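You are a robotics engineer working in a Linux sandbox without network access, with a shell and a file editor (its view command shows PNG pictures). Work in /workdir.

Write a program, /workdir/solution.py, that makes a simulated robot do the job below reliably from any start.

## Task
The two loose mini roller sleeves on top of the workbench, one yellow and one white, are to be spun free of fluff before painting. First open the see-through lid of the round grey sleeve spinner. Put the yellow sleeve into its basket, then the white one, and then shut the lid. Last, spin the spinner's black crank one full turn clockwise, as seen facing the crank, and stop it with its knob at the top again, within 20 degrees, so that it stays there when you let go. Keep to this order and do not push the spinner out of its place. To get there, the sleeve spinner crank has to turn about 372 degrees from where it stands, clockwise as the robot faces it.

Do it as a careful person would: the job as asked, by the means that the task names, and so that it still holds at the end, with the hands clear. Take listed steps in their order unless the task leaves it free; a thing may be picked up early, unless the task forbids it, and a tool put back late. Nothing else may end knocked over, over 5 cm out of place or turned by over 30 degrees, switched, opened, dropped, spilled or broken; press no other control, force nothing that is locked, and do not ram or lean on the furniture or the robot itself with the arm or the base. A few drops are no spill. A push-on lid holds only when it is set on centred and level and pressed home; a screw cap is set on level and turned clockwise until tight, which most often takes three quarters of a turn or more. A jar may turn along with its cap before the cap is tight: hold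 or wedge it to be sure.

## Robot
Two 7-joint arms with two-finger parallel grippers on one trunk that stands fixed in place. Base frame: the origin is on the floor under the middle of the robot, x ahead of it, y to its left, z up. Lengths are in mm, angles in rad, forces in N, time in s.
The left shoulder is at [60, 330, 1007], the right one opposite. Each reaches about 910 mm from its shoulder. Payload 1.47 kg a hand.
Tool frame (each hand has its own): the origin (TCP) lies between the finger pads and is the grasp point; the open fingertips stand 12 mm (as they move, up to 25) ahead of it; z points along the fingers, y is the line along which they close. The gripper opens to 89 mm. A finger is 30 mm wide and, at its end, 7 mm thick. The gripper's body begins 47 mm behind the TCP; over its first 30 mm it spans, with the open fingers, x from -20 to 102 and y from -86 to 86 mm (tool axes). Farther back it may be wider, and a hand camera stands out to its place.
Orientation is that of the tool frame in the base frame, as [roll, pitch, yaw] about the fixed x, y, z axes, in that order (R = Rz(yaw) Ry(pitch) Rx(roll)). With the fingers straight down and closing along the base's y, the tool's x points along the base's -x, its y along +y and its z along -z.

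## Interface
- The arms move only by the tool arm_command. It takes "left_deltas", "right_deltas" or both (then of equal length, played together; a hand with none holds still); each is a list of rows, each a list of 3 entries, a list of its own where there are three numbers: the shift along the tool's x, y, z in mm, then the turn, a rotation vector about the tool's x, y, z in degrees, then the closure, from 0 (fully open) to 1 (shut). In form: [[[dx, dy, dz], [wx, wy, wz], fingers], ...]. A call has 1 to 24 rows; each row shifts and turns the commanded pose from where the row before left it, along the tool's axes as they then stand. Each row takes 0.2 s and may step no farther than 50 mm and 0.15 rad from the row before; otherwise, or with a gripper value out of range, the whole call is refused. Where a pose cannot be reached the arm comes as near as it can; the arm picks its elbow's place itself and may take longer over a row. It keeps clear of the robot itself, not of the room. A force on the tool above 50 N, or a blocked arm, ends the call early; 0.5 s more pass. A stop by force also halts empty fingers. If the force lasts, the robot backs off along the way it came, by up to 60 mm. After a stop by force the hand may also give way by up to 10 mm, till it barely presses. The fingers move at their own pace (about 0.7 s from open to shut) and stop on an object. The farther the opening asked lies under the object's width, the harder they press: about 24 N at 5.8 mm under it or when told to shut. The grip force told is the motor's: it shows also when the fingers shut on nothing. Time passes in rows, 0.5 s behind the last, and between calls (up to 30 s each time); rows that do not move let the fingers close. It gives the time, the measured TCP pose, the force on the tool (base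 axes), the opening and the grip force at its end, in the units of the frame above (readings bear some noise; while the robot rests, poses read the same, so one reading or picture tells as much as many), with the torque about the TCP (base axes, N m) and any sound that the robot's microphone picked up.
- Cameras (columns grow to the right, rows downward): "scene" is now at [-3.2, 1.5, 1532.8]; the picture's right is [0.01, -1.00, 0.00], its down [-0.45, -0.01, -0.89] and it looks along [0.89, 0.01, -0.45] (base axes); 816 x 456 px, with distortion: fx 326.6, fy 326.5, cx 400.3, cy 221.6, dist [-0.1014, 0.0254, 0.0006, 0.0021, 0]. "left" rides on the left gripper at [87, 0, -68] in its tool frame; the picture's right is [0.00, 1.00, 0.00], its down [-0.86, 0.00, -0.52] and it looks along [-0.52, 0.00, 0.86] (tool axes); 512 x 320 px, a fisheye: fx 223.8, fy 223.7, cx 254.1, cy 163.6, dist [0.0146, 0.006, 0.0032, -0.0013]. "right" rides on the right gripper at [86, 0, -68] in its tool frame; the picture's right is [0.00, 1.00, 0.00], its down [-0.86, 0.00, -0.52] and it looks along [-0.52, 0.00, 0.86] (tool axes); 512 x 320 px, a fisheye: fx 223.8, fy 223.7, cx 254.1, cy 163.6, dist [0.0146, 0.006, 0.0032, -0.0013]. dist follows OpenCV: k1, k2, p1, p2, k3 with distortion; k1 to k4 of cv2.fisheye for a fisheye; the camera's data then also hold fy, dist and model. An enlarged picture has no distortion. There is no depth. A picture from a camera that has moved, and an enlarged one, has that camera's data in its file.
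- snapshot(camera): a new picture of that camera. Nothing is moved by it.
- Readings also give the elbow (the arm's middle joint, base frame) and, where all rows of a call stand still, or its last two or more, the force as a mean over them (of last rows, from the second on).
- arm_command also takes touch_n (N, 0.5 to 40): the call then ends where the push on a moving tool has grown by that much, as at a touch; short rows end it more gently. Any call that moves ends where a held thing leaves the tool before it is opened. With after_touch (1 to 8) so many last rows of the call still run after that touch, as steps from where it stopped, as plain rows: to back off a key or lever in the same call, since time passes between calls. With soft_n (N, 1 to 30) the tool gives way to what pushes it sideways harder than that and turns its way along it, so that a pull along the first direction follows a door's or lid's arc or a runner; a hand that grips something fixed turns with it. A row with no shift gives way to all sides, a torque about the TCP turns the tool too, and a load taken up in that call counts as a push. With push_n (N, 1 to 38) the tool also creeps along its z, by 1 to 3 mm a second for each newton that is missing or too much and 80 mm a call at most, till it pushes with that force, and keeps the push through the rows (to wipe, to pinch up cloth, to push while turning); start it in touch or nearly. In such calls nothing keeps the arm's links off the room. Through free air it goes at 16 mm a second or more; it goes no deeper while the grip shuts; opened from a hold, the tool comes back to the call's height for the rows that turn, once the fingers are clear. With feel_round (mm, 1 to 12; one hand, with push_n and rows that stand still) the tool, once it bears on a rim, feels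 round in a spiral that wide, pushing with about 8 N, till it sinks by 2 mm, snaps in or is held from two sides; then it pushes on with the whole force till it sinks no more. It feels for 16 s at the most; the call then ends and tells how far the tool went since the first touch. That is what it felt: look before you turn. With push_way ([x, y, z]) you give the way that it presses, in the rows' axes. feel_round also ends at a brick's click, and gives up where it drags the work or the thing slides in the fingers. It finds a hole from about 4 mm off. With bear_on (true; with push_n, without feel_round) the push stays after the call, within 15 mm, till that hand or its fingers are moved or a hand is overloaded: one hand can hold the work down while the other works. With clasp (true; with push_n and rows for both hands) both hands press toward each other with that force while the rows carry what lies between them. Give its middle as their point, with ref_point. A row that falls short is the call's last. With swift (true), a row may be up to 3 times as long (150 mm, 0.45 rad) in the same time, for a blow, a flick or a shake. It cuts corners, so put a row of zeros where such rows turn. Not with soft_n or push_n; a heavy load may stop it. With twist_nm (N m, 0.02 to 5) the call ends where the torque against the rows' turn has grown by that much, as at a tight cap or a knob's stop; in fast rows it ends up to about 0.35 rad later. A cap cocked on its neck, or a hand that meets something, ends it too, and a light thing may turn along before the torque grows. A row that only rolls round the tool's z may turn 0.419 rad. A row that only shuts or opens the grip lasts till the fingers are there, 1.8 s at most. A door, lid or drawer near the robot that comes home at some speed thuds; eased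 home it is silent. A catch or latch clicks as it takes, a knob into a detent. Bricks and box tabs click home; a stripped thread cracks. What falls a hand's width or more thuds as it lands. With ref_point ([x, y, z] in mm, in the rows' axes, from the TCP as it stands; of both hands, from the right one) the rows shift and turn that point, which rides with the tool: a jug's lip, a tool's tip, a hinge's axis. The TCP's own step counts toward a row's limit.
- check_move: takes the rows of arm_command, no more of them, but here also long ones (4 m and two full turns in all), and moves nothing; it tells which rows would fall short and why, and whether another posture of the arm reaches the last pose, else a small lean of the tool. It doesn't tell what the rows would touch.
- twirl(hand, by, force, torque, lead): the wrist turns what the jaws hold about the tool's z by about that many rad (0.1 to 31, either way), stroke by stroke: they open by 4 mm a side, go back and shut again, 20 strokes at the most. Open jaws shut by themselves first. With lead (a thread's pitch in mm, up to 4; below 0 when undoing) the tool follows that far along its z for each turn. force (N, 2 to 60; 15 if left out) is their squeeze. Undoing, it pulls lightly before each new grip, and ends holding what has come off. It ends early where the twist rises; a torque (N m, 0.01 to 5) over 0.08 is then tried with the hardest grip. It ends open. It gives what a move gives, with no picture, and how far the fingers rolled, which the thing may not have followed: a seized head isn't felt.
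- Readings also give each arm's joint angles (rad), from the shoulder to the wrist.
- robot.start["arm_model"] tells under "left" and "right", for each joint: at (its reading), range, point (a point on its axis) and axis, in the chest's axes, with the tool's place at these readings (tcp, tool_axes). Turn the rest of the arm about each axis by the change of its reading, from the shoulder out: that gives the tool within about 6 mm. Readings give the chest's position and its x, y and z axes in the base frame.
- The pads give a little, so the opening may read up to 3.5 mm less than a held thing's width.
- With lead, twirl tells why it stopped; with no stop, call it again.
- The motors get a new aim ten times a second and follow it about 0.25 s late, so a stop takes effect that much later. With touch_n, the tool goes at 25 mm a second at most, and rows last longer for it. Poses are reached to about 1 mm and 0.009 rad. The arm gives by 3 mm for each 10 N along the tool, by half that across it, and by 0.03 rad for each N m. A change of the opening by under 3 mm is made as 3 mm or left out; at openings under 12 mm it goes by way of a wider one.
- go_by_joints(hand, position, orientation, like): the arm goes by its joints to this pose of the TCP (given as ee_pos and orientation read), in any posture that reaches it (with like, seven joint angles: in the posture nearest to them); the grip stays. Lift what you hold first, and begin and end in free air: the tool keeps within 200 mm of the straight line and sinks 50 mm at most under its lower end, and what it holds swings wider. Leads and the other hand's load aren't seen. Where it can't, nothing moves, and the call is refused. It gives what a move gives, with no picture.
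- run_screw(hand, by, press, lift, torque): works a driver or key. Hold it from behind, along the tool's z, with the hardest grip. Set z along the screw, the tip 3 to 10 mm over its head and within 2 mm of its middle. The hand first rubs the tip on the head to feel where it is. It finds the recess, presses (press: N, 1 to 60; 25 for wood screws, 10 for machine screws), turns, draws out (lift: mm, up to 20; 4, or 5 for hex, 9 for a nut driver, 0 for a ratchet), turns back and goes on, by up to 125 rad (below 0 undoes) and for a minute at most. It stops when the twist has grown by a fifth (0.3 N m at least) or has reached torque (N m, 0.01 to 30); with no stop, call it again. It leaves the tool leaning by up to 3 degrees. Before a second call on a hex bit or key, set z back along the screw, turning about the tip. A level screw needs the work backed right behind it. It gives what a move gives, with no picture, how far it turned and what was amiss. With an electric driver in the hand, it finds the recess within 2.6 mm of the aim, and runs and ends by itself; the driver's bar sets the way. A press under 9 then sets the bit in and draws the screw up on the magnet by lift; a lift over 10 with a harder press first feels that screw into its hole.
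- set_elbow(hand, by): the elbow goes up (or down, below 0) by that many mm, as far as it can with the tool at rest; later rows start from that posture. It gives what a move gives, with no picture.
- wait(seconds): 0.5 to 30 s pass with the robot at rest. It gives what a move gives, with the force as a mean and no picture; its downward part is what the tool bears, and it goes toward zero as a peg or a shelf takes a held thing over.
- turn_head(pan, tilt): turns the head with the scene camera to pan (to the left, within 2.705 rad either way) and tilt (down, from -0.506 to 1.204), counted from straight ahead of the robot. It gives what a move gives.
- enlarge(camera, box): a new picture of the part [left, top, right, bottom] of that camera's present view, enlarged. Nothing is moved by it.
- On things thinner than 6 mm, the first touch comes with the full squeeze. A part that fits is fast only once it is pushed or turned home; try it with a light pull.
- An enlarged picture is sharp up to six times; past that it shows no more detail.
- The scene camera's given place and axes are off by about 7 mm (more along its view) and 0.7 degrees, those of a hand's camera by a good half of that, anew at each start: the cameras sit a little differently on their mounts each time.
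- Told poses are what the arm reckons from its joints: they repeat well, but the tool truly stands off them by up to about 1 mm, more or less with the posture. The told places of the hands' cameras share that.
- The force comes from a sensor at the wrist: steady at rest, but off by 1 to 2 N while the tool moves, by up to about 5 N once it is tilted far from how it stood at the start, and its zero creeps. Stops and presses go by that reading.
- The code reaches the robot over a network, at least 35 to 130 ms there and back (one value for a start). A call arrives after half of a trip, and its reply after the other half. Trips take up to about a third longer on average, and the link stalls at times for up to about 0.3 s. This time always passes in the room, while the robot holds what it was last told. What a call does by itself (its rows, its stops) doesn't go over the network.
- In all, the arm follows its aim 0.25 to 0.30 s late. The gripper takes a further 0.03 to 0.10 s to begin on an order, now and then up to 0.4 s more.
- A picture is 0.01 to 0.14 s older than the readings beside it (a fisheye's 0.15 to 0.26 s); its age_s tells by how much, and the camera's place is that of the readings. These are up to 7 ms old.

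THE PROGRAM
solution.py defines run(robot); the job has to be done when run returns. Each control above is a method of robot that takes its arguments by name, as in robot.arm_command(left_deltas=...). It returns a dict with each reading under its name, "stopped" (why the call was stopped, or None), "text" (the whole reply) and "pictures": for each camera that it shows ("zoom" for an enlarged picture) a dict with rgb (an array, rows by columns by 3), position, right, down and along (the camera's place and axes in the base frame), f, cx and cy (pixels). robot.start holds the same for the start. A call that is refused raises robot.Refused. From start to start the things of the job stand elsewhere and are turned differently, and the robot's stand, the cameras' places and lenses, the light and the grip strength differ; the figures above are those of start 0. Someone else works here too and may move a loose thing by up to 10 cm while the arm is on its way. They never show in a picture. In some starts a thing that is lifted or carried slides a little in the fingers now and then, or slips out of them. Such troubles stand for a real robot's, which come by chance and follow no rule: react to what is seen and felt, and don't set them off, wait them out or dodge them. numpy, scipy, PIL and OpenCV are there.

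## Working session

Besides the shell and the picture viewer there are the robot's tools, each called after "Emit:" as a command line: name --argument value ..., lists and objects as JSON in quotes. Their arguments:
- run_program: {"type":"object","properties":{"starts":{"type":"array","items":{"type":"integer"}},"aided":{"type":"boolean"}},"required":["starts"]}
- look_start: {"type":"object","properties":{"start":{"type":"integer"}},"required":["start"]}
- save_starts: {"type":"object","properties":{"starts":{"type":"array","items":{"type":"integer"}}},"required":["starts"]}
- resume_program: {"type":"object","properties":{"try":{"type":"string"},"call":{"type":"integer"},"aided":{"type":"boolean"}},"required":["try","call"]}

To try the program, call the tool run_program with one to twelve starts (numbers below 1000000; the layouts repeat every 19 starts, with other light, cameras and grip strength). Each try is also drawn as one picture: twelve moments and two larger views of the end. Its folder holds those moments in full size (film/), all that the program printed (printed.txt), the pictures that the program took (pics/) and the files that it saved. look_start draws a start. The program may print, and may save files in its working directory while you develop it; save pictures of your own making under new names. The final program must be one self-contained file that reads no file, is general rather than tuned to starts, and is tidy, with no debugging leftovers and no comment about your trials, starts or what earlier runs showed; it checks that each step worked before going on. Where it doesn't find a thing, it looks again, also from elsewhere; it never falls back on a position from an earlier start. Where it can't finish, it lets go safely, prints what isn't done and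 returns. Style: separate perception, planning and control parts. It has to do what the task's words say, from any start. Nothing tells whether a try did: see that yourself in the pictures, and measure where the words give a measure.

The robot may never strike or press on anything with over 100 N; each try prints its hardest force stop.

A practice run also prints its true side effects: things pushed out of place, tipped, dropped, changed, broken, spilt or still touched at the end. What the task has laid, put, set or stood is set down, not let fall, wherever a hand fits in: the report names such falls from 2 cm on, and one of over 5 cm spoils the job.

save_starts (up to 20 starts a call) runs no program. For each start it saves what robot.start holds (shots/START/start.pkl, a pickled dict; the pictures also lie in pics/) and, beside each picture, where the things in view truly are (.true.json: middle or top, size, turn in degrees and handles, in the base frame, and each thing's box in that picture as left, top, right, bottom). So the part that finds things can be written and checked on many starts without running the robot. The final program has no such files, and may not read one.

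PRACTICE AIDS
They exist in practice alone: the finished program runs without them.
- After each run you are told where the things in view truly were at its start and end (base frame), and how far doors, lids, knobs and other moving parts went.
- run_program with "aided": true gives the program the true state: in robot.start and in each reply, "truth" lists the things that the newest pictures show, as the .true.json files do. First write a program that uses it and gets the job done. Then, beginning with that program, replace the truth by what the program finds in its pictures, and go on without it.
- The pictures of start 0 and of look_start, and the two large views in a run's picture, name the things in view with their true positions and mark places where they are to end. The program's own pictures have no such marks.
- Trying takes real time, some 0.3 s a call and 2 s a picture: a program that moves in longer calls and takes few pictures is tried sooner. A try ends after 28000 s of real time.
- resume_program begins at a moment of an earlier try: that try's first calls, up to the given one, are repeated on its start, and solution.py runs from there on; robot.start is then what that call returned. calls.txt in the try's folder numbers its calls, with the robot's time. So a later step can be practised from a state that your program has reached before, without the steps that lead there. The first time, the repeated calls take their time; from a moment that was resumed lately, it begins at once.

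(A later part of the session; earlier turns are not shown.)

```bash
cd /workdir && cat src/20_see.py
```

```text
# ======================================================================================================
# Perception: pictures
# ======================================================================================================

def ramp(values, low, high):
    return np.clip((values - low) / (high - low), 0, 1)


def tones(rgb):
    """Lightness, blueness and greenness. A colour cast or a shadow only shifts them."""
    red, green, blue = np.moveaxis(np.log(rgb), -1, 0)
    return (red + green + blue) / 3, blue - red, green - 0.7 * red - 0.3 * blue


def commonest(colours):
    shades = np.transpose(tones(colours)) / [0.25, 0.04, 0.01]
    alike = np.linalg.norm(shades[:, None] - shades, axis=2) < 1
    return np.median(colours[alike[alike.sum(1).argmax()]], axis=0)


def cue_maps(rgb):
    """From colours in which the bench is (1, 1, 1): how much each pixel looks like each material."""
    light, blue, green = tones(rgb)
    lit = ramp(light, -1.3, -0.9)
    return {"black": 1 - rgb.mean(-1), "hole": 1 - rgb.mean(-1), "pale": rgb.mean(-1), "blue": rgb[..., 2] - rgb[..., 0],
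            "dark": ramp(light, -0.7, -1.2),
            "grey": lit * ramp(blue, 0.15, 0.4) * ramp(blue, 0.85, 0.65) * ramp(green, 0.015, 0.04),
            "yellow": lit * ramp(green - 0.05 * blue, 0.015, 0.055) * ramp(blue, 0.25, 0.12),
            "white": lit * ramp(blue, 0.06, 0.22) * ramp(green - 0.12 * blue, 0.005, -0.008),
            "wood": ramp(light, -0.5, -0.35) * ramp(np.abs(blue), 0.14, 0.08) * ramp(np.abs(green), 0.03, 0.015)}


@dataclass(frozen=True)
class View:
    camera: str
    place: np.ndarray
    axes: np.ndarray
    lens: dict
    rgb: np.ndarray
    blinkers: tuple = ()
    cues: dict = None

    @classmethod
    def of(cls, camera, picture, blinkers=()):
        right, down, along = (np.array(picture[key], float) for key in ("right", "down", "along"))
        rgb = cv2.GaussianBlur(np.asarray(picture["rgb"], np.float32), (0, 0), 0.8) + 10
        return cls(camera, np.array(picture["position"], float), axes_from(along, right), picture, rgb, blinkers)

    def remounted(self, error):
        """The view with its camera shifted and turned, in the camera's own axes."""
        return replace(self, place=self.place + self.axes @ error[:3], axes=self.axes @ turn(error[3:], 1))

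    def balanced(self, bench_colour):
        return replace(self, cues=cue_maps(self.rgb / np.float32(bench_colour)))

    def project(self, points):
        x, y, z = np.moveaxis((points - self.place) @ self.axes, -1, 0)
        across, k = np.hypot(x, y) + 1e-9, self.lens.get("dist")
        if self.lens.get("model") == "fisheye":
            angle = np.arctan2(across, z)
            radius = angle * np.polyval([*k[::-1], 1], angle ** 2)
        else:
            radius = across / np.maximum(z, 1e-3)
            if k is not None:
                radius = radius * np.polyval([k[1], k[0], 1], radius ** 2)
        scale = self.lens["f"] * radius / across
        return np.stack([self.lens["cx"] + scale * x, self.lens["cy"] + scale * y], -1)

    def shows(self, points):
        pixels = self.project(points)
        within = (pixels > 3).all(-1) & (pixels < np.array(self.rgb.shape[1::-1]) - 4).all(-1)
        return within & (unit(points - self.place) @ self.axes[:, 2] > 0.46)

    def read(self, image, points):
        """The values of an image at the places where points appear."""
        columns, rows = np.moveaxis(self.project(points), -1, 0)
        return map_coordinates(image, [rows, columns], order=1, mode="nearest")

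    def pixel_size(self, points):
        return np.linalg.norm(points - self.place, axis=-1) / self.lens["f"]

    def box_around(self, target, radius):
        """The part of the picture that holds a ball."""
        sight = axes_from(target - self.place, self.axes[:, 0])
        pixels = self.project(target + radius * level(np.arange(8) * pi / 4) @ sight.T)
        size = self.rgb.shape[1::-1]
        low = np.clip(pixels.min(0), 0, np.subtract(size, 24))
        return [int(v) for v in (*low, *np.clip(pixels.max(0), low + 24, size))]

    def colours(self, points):
        return np.transpose([self.read(self.rgb[..., channel], points) for channel in range(3)])


# ======================================================================================================
# Perception: laying the outlines of solids on a picture
# ======================================================================================================

LEAST_STEP = {"black": 0.07, "hole": 0.2, "pale": 0.04, "blue": 0.07, "yellow": 0.25, "white": 0.25}


@dataclass
class Solid:
    """A convex body. Its cue is greater inside its outline than outside; with none it only hides things."""
    corners: np.ndarray
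    name: str = ""
    cue: str = None
    hollow: bool = False

    @cached_property
    def faces(self):
        return ConvexHull(self.corners).equations

    def entry(self, eye, points):
        """Where the rays from an eye to points enter, as a share of their length; infinite if they miss."""
        height, rate = self.faces[:, :3] @ eye + self.faces[:, 3], (points - eye) @ self.faces[:, :3].T + 1e-12
        enter = np.where(rate < 0, -height / rate, 0).max(1)
        return np.where(enter < np.where(rate > 0, -height / rate, np.inf).min(1), enter, np.inf)


def block(low, high, rounding=0.0):
    corners = np.array(list(product(*zip(np.add(low, rounding), np.subtract(high, rounding)))))
    if not rounding:
        return corners
    octant = unit(list(product(range(3), repeat=3))[1:]) * rounding
    return np.concatenate([corner + octant * np.sign(corner - corners.mean(0)) for corner in corners])


def rod(centre, axis, radius, half, sides=24):
    ring = level(np.arange(sides) * 2 * pi / sides) @ axes_from(axis, X if abs(axis[0]) < 0.9 else Y).T * radius
    return np.concatenate([centre + ring + axis * end for end in (-half, half)])


def hand_solids(pose):
    """The fingers and their links, which hide things from their hand's camera."""
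    tip, gap = fingertip_reach(pose.opening), pose.opening / 2
    bodies = [block([-25, -70, -130], [25, 70, -45])]
    for side in (np.array([1, 1, 1]), np.array([1, -1, 1])):
        bodies += [side * block([-16, gap - 1, tip - 45], [16, gap + 12, tip + 1]),
                   side * np.r_[block([-16, gap, tip - 45], [16, gap + 18, tip - 32]), block([-16, 5, -60], [16, 65, -50])]]
    return tuple(Solid(pose.place + body @ pose.axes.T) for body in bodies)


def trace(view, corners):
    """Points along the outline of a convex body, as blends of its corners, and the outward way at each."""
    offsets = corners - view.place
    sight = axes_from(offsets.mean(0), view.axes[:, 0])
    flat = offsets @ sight
    flat = flat[:, :2] / np.maximum(flat[:, 2:], 1)
    loop = cv2.convexHull(np.float32(flat), returnPoints=False)[:, 0]
    ends = np.r_[loop, loop[0]]
    lengths = np.r_[0, np.cumsum(np.linalg.norm(np.diff(flat[ends], axis=0), axis=1))]
    count = int(np.clip(lengths[-1] * np.linalg.norm(offsets.mean(0)) / 5, 20, 120))
    side, share = np.divmod(np.interp((np.arange(count) + 0.5) / count * lengths[-1], lengths, range(len(ends))), 1)
    first, second = (np.eye(len(corners))[ends[side.astype(int) + step]] for step in (0, 1))
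    outward = unit(np.cross(second @ offsets, first @ offsets))
    return first + share[:, None] * (second - first), outward


def contrast(view, corners, cue, margin=3.0):
    """How much greater a cue is just inside an outline than just outside it."""
    blend, outward = trace(view, corners)
    points = blend @ corners
    inside, outside = (view.read(view.cues[cue], points + outward * way) for way in (-margin, margin))
    return np.mean((inside - outside) * view.shows(points))


class Edges:
    """The edges in a picture that lie along the visible outline of one solid among others."""

    def __init__(self, view, solid, solids, reach):
        blend, outward = trace(view, solid.corners)
        points = blend @ solid.corners
        clear = view.shows(points - reach * outward) & view.shows(points + reach * outward)
        for other in solids:
            if other is not solid and not other.hollow:
                entry = np.minimum(*(other.entry(view.place, points + outward * way) for way in (0, 1.5)))
                clear &= np.isinf(entry) if solid.cue == "blue" else entry > 1
        for blinker in view.blinkers:
            clear &= np.isinf(np.minimum(*(blinker.entry(view.place, points + outward * way) for way in (-2, 2))))
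        self.blend, self.outward, points = blend[clear], outward[clear], points[clear]
        self.grain = np.hypot(0.4, 0.5 * view.pixel_size(points))
        self.offsets, self.found = self.search(view, solid.cue, points, reach)
        rays = points + self.outward * self.offsets[:, None] - view.place
        self.normals = unit(np.cross(rays, np.cross(self.outward, rays))) @ view.axes

    def search(self, view, cue, points, reach):
        """How far outward the most likely edge lies from each point, and where there is one."""
        steps = np.linspace(-reach, reach, 41)
        probes = points[:, None] + self.outward[:, None] * steps[:, None]
        span = (self.outward * np.maximum(2.5 * self.grain, reach / 12)[:, None])[:, None]
        fall = view.read(view.cues[cue], probes - span) - view.read(view.cues[cue], probes + span)
        best = np.argmax(np.minimum(fall, 3 * LEAST_STEP[cue] + 0.2 * fall) * np.exp(-(steps / reach) ** 2), axis=1)
        peak = fall[np.arange(len(best)), best]
        near = np.abs(steps - steps[best, None]) <= np.maximum(3 * self.grain, reach / 10)[:, None]
        weights = near * np.maximum(fall - 0.6 * peak[:, None], 1e-9)
        return weights @ steps / weights.sum(1), peak > LEAST_STEP[cue]

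    def misses(self, view, solid):
        """By how far the outline of the solid misses these edges, should it or the camera be placed otherwise."""
        return np.einsum("nk,nk->n", (self.blend @ solid.corners - view.place) @ view.axes, self.normals)

    def hits(self):
        return self.found & (np.abs(self.offsets) < 1.2 + 1.5 * self.grain)


def fit_outlines(picture_it, spread, reaches):
    """The changes, each about as great as its spread or less, that lay outlines on the edges in pictures.

    picture_it gives the views and the solids for a set of changes. With the changes come the solids' names,
    each with a flag for each visible point of its outline that tells whether an edge lies there, for each view.
    """
    change = np.zeros(len(spread))
    for reach in (*reaches, None):
        views, solids = picture_it(change * spread)
        edges = {(v, s): Edges(view, solid, solids, reach or reaches[-1])
                 for (v, view), (s, solid) in product(enumerate(views), enumerate(solids)) if solid.cue}
        if reach is None:
            return change * spread, [{solid.name: edges[v, s].hits() for s, solid in enumerate(solids) if solid.cue}
                                     for v in range(len(views))]

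        def misses(trial):
            views, solids = picture_it(trial * spread)
            return np.concatenate([e.misses(views[v], solids[s]) for (v, s), e in edges.items()])

        miss = misses(change)
        slopes = np.transpose([(misses(change + 1e-3 * way) - miss) * 1e3 for way in np.eye(len(change))])
        trust = np.concatenate([e.found / (3 * e.grain) ** 2 for e in edges.values()])
        step = 0 * change
        for scale in np.geomspace(reach, max(reach / 8, 0.8), 6):
            weighted = slopes.T * trust / (1 + ((miss + slopes @ step) / scale) ** 2) ** 2
            step = -np.linalg.solve(weighted @ slopes + np.eye(len(change)), weighted @ miss + change)
        change = change + step


# ======================================================================================================
# Perception: the spinner
# ======================================================================================================

def build_spinner_parts():
    """The parts that stand still, in the spinner's frame. The drum's mouth is made of staves to leave it open."""
    def disc(radius, low, high, sides=72):
        return rod(Z * (low + high) / 2, Z, radius, (high - low) / 2, sides)

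    parts = [Solid(block(BASE_LOW, BASE_HIGH, BASE_ROUNDING), "base", "blue"),
             Solid(block(HINGE_LOW, HINGE_HIGH), "hinge", "blue"),
             Solid(disc(BAND_RADIUS, BAND_LOW, BAND_HIGH), "band", "black", hollow=True),
             Solid(disc(BASKET_RADIUS, BASKET_TOP - 1, BASKET_TOP), "basket", "pale", hollow=True),
             Solid(disc(DRUM_RADIUS + 2, BASE_HIGH[2], BASKET_TOP - 5, 24), "drum")]
    for heading in np.arange(12) * pi / 6:
        stave = [level(heading + way) * radius + Z * height for way, radius, height
                 in product((-pi / 12, 0, pi / 12), (DRUM_INSIDE, DRUM_RADIUS + 3), (BASKET_TOP - 5, LID_TOP))]
        parts.append(Solid(np.array(stave), "drum"))
    return parts


SPINNER_PARTS = build_spinner_parts()


def knob_corners(spinner):
    middle, half = knob_place(spinner.crank, (KNOB_ROOT + KNOB_END) / 2), (KNOB_ROOT - KNOB_END) / 2
    return spinner.to_base(np.r_[rod(middle, X, KNOB_RADIUS, half - KNOB_BEVEL),
                                 rod(middle, X, KNOB_RADIUS - KNOB_BEVEL, half)])


def tab_corners(spinner):
    return spinner.to_base(swing_with_lid(block(TAB_LOW, TAB_HIGH), spinner.lid))


def spinner_solids(spinner):
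    return [Solid(knob_corners(spinner), "knob", "black"), Solid(tab_corners(spinner), "tab", "blue"),
            *(replace(part, corners=spinner.to_base(part.corners)) for part in SPINNER_PARTS)]


def screens_of(spinner):
    """The spinner's solids, where they only hide other things."""
    return [replace(solid, cue=None) for solid in spinner_solids(spinner)]


def stands_apart(a, b, distance):
    return np.linalg.norm(a.origin - b.origin) > distance or abs(wrap(a.yaw - b.yaw) * KNOB_END) > distance


def changed_spinner(spinner, change):
    return Spinner(spinner.origin + change[:3], *np.add([spinner.yaw, spinner.crank, spinner.lid], change[3:6]))


def grid(middle, reach, step):
    """Level points, a step apart, within some reach of a point."""
    offsets = np.array(list(product(np.arange(-reach, reach + 1, step), repeat=2)))
    return middle + np.pad(offsets[np.hypot(*offsets.T) <= reach], ((0, 0), (0, 1)))


def peaks(score, places, apart, count):
    """The indices of the highest scores at places that lie apart."""
    order, best = np.argsort(-score), []
    while len(order) and len(best) < count:
        best.append(order[0])
        order = order[np.linalg.norm(places[order] - places[order[0]], axis=1) > apart]
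    return best


def bench_colour(views, origin):
    """The commonest colour of the bench round a spinner."""
    spinner, colours = Solid(rod(origin + Z * LID_TOP / 2, Z, BASE_HIGH[1], LID_TOP / 2)), []
    for view in views:
        points = grid(origin, 340, 20)
        for screen in (spinner, *view.blinkers):
            points = points[view.shows(points) & np.isinf(screen.entry(view.place, points))]
        colours.append(view.colours(points))
    return commonest(np.concatenate(colours))


def likely_drums(view, origins, count=4):
    """The origins at which the view best shows a drum with a black band that is bluer than the bench round it."""
    origins = origins[view.shows(origins + Z * BAND_LOW) & view.shows(origins + Z * BASE_HIGH[2])]
    facing = np.arctan2(*(view.place - origins)[:, 1::-1].T)[:, None]
    light, blue, _ = tones(view.rgb)

    def read(image, spread, radius, height):
        return view.read(image, origins[:, None] + level(facing + np.linspace(-spread, spread, 9)) * radius + Z * height)

    band, below, above = (read(light, 1.1, BAND_RADIUS, (BAND_LOW + BAND_HIGH) / 2 + rise) for rise in (0, -25, 28))
    walls = np.concatenate([read(blue, 1.3, DRUM_RADIUS, height) for height in (110, 150, 190)], 1)
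    bluer = walls - np.median(read(blue, 1.9, 215, 0), axis=1, keepdims=True)
    score = ramp(np.minimum(below, above) - band, 0, 0.6).mean(1) + ramp(np.abs(bluer - 0.5), 0.3, 0.1).mean(1)
    return origins[peaks(score, origins, 60, count)]


def with_likely_crank(view, spinner):
    choices = [replace(spinner, crank=crank) for crank in np.radians(np.arange(-180, 180, 3))]
    return max(choices, key=lambda s: contrast(view, knob_corners(s), "dark", 4))


def with_likely_lid(view, spinner):
    choices = [replace(spinner, lid=lid) for lid in np.radians(np.arange(0, 105, 1.0))]
    return max(choices, key=lambda s: contrast(view, tab_corners(s), "grey"))


def with_likely_yaw(view, origin):
    """The spinner at an origin, turned so that its base, its hinge and its knob fit best."""
    def score(spinner):
        still = sum(contrast(view, spinner.to_base(part.corners), "grey", 8) for part in SPINNER_PARTS[:2])
        return still + max(contrast(view, knob_corners(replace(spinner, crank=crank)), "dark", 7)
                           for crank in np.arange(12) * pi / 6)

    facing = heading_of(origin - view.place)
    return max((Spinner(origin, facing + yaw) for yaw in np.radians(np.arange(-90, 91, 4))), key=score)


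def agreement(hits, *names):
    """The share of the named outlines' visible points that lie on edges, but less where only few are visible."""
    flags = np.concatenate([hits[name] for name in names or hits])
    return flags.sum() / max(len(flags), 8)


def fit_spinner(view, spinner, spread, reaches):
    change, hits = fit_outlines(lambda c: ([view], spinner_solids(changed_spinner(spinner, c))), spread, reaches)
    return changed_spinner(spinner, change), hits[0]


def search_spinner(view, origins):
    """The spinner and the bench's colour, or None."""
    for origin in likely_drums(view, origins):
        colour = bench_colour([view], origin)
        view = view.balanced(colour)
        spinner = with_likely_yaw(view, origin)
        spinner, _ = fit_spinner(view, spinner, [30, 30, 15, 0.15, 0, 0], (20, 14, 10, 7))
        spinner = with_likely_lid(view, with_likely_crank(view, spinner))
        spinner, hits = fit_spinner(view, spinner, [30, 30, 15, 0.1, 0.1, 0.02], (7, 5))
        if min(agreement(hits, name) for name in ("band", "base", "knob")) > 0.5:
            return spinner, colour
    return None


# ======================================================================================================
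# Perception: the sleeves
# ======================================================================================================

def sleeve_solids(sleeve, colour, eye):
    """A sleeve and the hole in the end of it that faces an eye."""
    end = sleeve.axis * np.sign(sleeve.axis @ (eye - sleeve.centre))
    return [Solid(rod(sleeve.centre, end, SLEEVE_RADIUS, SLEEVE_HALF), "sleeve", colour),
            Solid(rod(sleeve.centre + end * (SLEEVE_HALF + 0.3), end, HOLE_RADIUS, 0.1), "hole", "hole")]


def with_brighter_white(view, floor):
    """The view in which only what is brighter than a white floor counts as white."""
    usual = np.median(view.read(view.cues["pale"], floor))
    return replace(view, cues={**view.cues, "white": view.cues["white"] * ramp(view.cues["pale"], usual, 1.5 * usual)})


def changed_sleeve(sleeve, change):
    return Sleeve(sleeve.centre + change[:3], turn(change[3:], 1) @ sleeve.axis)


def likely_sleeves(view, cue, feet, axes, count=3):
    """The sleeves that fit a view from afar best, among those that rest on one of the feet with one of the axes."""
    centres = (feet[:, None] + Z * np.where(axes[:, 2:], SLEEVE_HALF, SLEEVE_RADIUS)).reshape(-1, 3)
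    axes = np.tile(axes, (len(feet), 1))
    keep = view.shows(centres) & (view.read(view.cues[cue], centres) > 0.3)
    centres, axes = centres[keep], axes[keep]
    sight = unit(centres - view.place)
    beside = unit(np.cross(axes, sight))
    beyond = np.cross(sight, beside) * (SLEEVE_RADIUS * np.abs((axes * sight).sum(1, keepdims=True)) + 8)

    def read(spots):
        points = centres[:, None] + np.array(list(spots)) @ np.stack([axes, beside, beyond], 1)
        return view.read(view.cues[cue], points).mean(1)

    along = np.linspace(-42, 42, 5)
    past_ends = [(SLEEVE_HALF * end, aside, end) for end, aside in product((-1, 1), (-9, 0, 9))]
    score = read(product(along, (-11, 0, 11), [0])) - read([*product(along, (-27, 27), [0]), *past_ends])
    return [Sleeve(centres[index], axes[index]) for index in peaks(score, centres, 35, count) if score[index] > 0.2]


def fit_sleeve(view, cue, sleeve, screens):
    """The sleeve, at rest on what bears it, as it fits a close view best, and how well; below 1 it is none."""
    def picture_it(change):
        return [view], sleeve_solids(changed_sleeve(sleeve, change), cue, view.place) + screens

    change, (hits,) = fit_outlines(picture_it, [20, 20, 0, 0, 0, 0 if sleeve.upright else 0.3], (12, 8, 5, 4, 3))
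    sleeve = changed_sleeve(sleeve, change)
    corners = rod(sleeve.centre, sleeve.axis, SLEEVE_RADIUS, SLEEVE_HALF)
    if DEBUG: print('   FIT', view.camera, cue, sleeve.centre, sleeve.axis, *(round(float(v), 2) for v in (agreement(hits, "sleeve"), agreement(hits, "hole"), contrast(view, corners, cue, 4))))
    if sleeve.upright and agreement(hits, "hole") > 0.7:
        return sleeve, 0.55 + agreement(hits, "sleeve")
    return sleeve, min(agreement(hits, "sleeve") / 0.8, contrast(view, corners, cue, 4) / 0.65)

DEBUG = False

# ======================================================================================================
# Perception: the robot's eyes
# ======================================================================================================

CAMERAS = ("scene", *SIDES)
MOUNT_SPREAD = np.array([[4, 4, 8, 0.007, 0.007, 0.005], *[[3.5, 3.5, 4.5, 0.007, 0.007, 0.005]] * 2])
HEAD_POSES = [(pan, tilt) for tilt in (0.55, 0.85) for pan in (0.0, 0.7, -0.7, 1.4, -1.4)]
UPRIGHT, LYING = np.array([Z]), level(np.arange(12) * pi / 12)


def bench_spots(spinner):
    spots = grid(spinner.origin, 800, 6)
    return spots[box_distance(spinner.to_own(spots) + Z * 40, BASE_LOW, BASE_HIGH) > 8]


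class Eyes:
    """Takes pictures and finds the things in them. It learns how each camera sits and how it renders the bench."""

    def __init__(self, robot):
        self.robot = robot
        self.mounts = dict.fromkeys(CAMERAS, np.zeros(6))
        self.bench_colours = dict.fromkeys(CAMERAS, np.full(3, 200.0))
        self.overview = None

    def corrected(self, view):
        return view.remounted(self.mounts[view.camera]).balanced(self.bench_colours[view.camera])

    def look(self, arm=None):
        """The view of an arm's camera, or of the scene camera."""
        camera = arm.side if arm else "scene"
        self.robot.wait(seconds=0.5)
        picture = self.robot.snapshot(camera=camera)["pictures"][camera]
        return self.corrected(View.of(camera, picture, hand_solids(arm.pose) if arm else ()))

    def enlarge(self, view, target, radius):
        picture = self.robot.enlarge(camera=view.camera, box=view.box_around(target, radius))["pictures"]["zoom"]
        return self.corrected(View.of(view.camera, picture, view.blinkers))

    def close_view(self, spinner, arm=None):
        return self.enlarge(self.look(arm), spinner.origin + Z * 110, 230)

    def find_spinner(self, bench=USUAL_BENCH_HEIGHT):
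        """Searches the bench with the scene camera, and turns the head if need be."""
        for pose in (None, *HEAD_POSES):
            if pose:
                self.robot.turn_head(pan=pose[0], tilt=pose[1])
            view = self.look()
            found = search_spinner(view, grid(Z * bench, 1200, 8))
            if found:
                spinner, self.bench_colours["scene"] = found
                self.overview = view.balanced(self.bench_colours["scene"])
                if view.shows(spinner.to_base(block([-210, -200, 0], [130, 160, 520]))).all():
                    return spinner
                self.face(spinner.origin + Z * 150)
                self.overview = self.look()
                return spinner
        raise Trouble("the spinner is nowhere to be seen")

    def face(self, target):
        way = target - self.overview.place
        self.robot.turn_head(pan=heading_of(way), tilt=float(np.clip(-np.arcsin(unit(way)[2]), 0, 1.1)))

    def calibrate(self, views, spinner):
        """Fits the spinner and the cameras' mounts to views from several sides."""
        for camera in {view.camera for view in views}:
            self.bench_colours[camera] = bench_colour([v for v in views if v.camera == camera], spinner.origin)
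        views = [view.balanced(self.bench_colours[view.camera]) for view in views]

        def mounts(change):
            return dict(zip(CAMERAS, change[6:].reshape(-1, 6)))

        def picture_it(change):
            return ([view.remounted(mounts(change)[view.camera]) for view in views],
                    spinner_solids(changed_spinner(spinner, change)))

        spread = np.r_[30, 30, 30, 0.1, 0.2, 0.02, MOUNT_SPREAD.ravel()]
        change, hits = fit_outlines(picture_it, spread, (24, 18, 12, 8, 5, 3, 3))
        if min(map(agreement, hits)) < 0.7:
            raise Trouble("the views of the spinner do not agree")
        self.mounts = {camera: self.mounts[camera] + error for camera, error in mounts(change).items()}
        return changed_spinner(spinner, change)

    def track_spinner(self, known):
        """The spinner as the scene camera shows it now; the crank's angle is taken nearest to the known one."""
        found = self.find_spinner(known.bench)
        view = self.enlarge(self.overview, found.origin + Z * 230, 340)
        found = replace(found, origin=np.r_[found.origin[:2], known.bench])
        found = with_likely_lid(view, with_likely_crank(view, found))
        found, _ = fit_spinner(view, found, [5, 5, 0, 0.03, 0.15, 0.03], (7, 4, 3))
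        found = replace(found, crank=known.crank + wrap(found.crank - known.crank))
        return found if stands_apart(found, known, 4) else replace(known, crank=found.crank, lid=found.lid)

    def spinner_in_place(self, arm, known):
        found, hits = fit_spinner(self.look(arm), known, [8, 8, 0, 0.04, 0.1, 0.02], (12, 8, 5, 3))
        if DEBUG: print('   INPLACE', found.origin - known.origin, round(float(agreement(hits)), 2))
        return agreement(hits) > 0.55 and not stands_apart(found, known, 8)

    def best_sleeve(self, view, cue, guesses, screens):
        """Looks closely at each guess, and gives the one that is surest to be a sleeve, or None."""
        best = (None, 1.0)
        for guess in guesses:
            fit = fit_sleeve(self.enlarge(view, guess.centre, 85), cue, guess, screens)
            best = max(best, fit, key=lambda pair: pair[1])
            if best[1] > 1.3:
                break
        return best[0]

    def standing_sleeve(self, colour, spinner):
        """A sleeve that stands on the bench in the last overview, or None."""
        guesses = likely_sleeves(self.overview, colour, bench_spots(spinner), UPRIGHT)
        return self.best_sleeve(self.overview, colour, guesses, screens_of(spinner))

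    def places_to_search(self, colour, spinner):
        """Where the last overview shows something like a lying sleeve."""
        return [guess.centre for guess in likely_sleeves(self.overview, colour, bench_spots(spinner), LYING)]

    def sleeve_on_bench(self, arm, colour, spinner):
        view, spots = self.look(arm), bench_spots(spinner)
        spots = spots[np.linalg.norm(spots - view.place, axis=1) < 600]
        guesses = [guess for axes in (UPRIGHT, LYING) for guess in likely_sleeves(view, colour, spots, axes, 2)]
        return self.best_sleeve(view, colour, guesses, screens_of(spinner))

    def sleeve_in_basket(self, arm, colour, spinner):
        floor = spinner.origin + Z * BASKET_FLOOR
        view = self.enlarge(self.look(arm), floor + Z * SLEEVE_HALF, 120)
        if colour == "white":
            view = with_brighter_white(view, grid(floor, 60, 10))
        spots = grid(floor, BASKET_INSIDE - 12, 4)
        fits = [fit_sleeve(view, colour, guess, []) for axes in (UPRIGHT, LYING)
                for guess in likely_sleeves(view, colour, spots, axes)]
        return max([(None, 1.0), *fits], key=lambda pair: pair[1])[0]

    def sleeve_ahead(self, arm, colour, expected, spinner):
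        """A sleeve that is about where it is expected, seen from close by, or None."""
        view = self.enlarge(self.look(arm), expected.centre, 80)
        sleeve, merit = fit_sleeve(view, colour, expected, screens_of(spinner))
        return sleeve if merit > 0.85 and np.linalg.norm(sleeve.centre - expected.centre) < 14 else None

    def bare_spots(self, spots):
        """The spots round which the last overview shows nothing but the bench."""
        patches = spots[:, None] + grid(np.zeros(3), 60, 10)
        bare = self.overview.read(self.overview.cues["wood"], patches) * self.overview.shows(patches)
        return spots[bare.mean(1) > 0.8]
```

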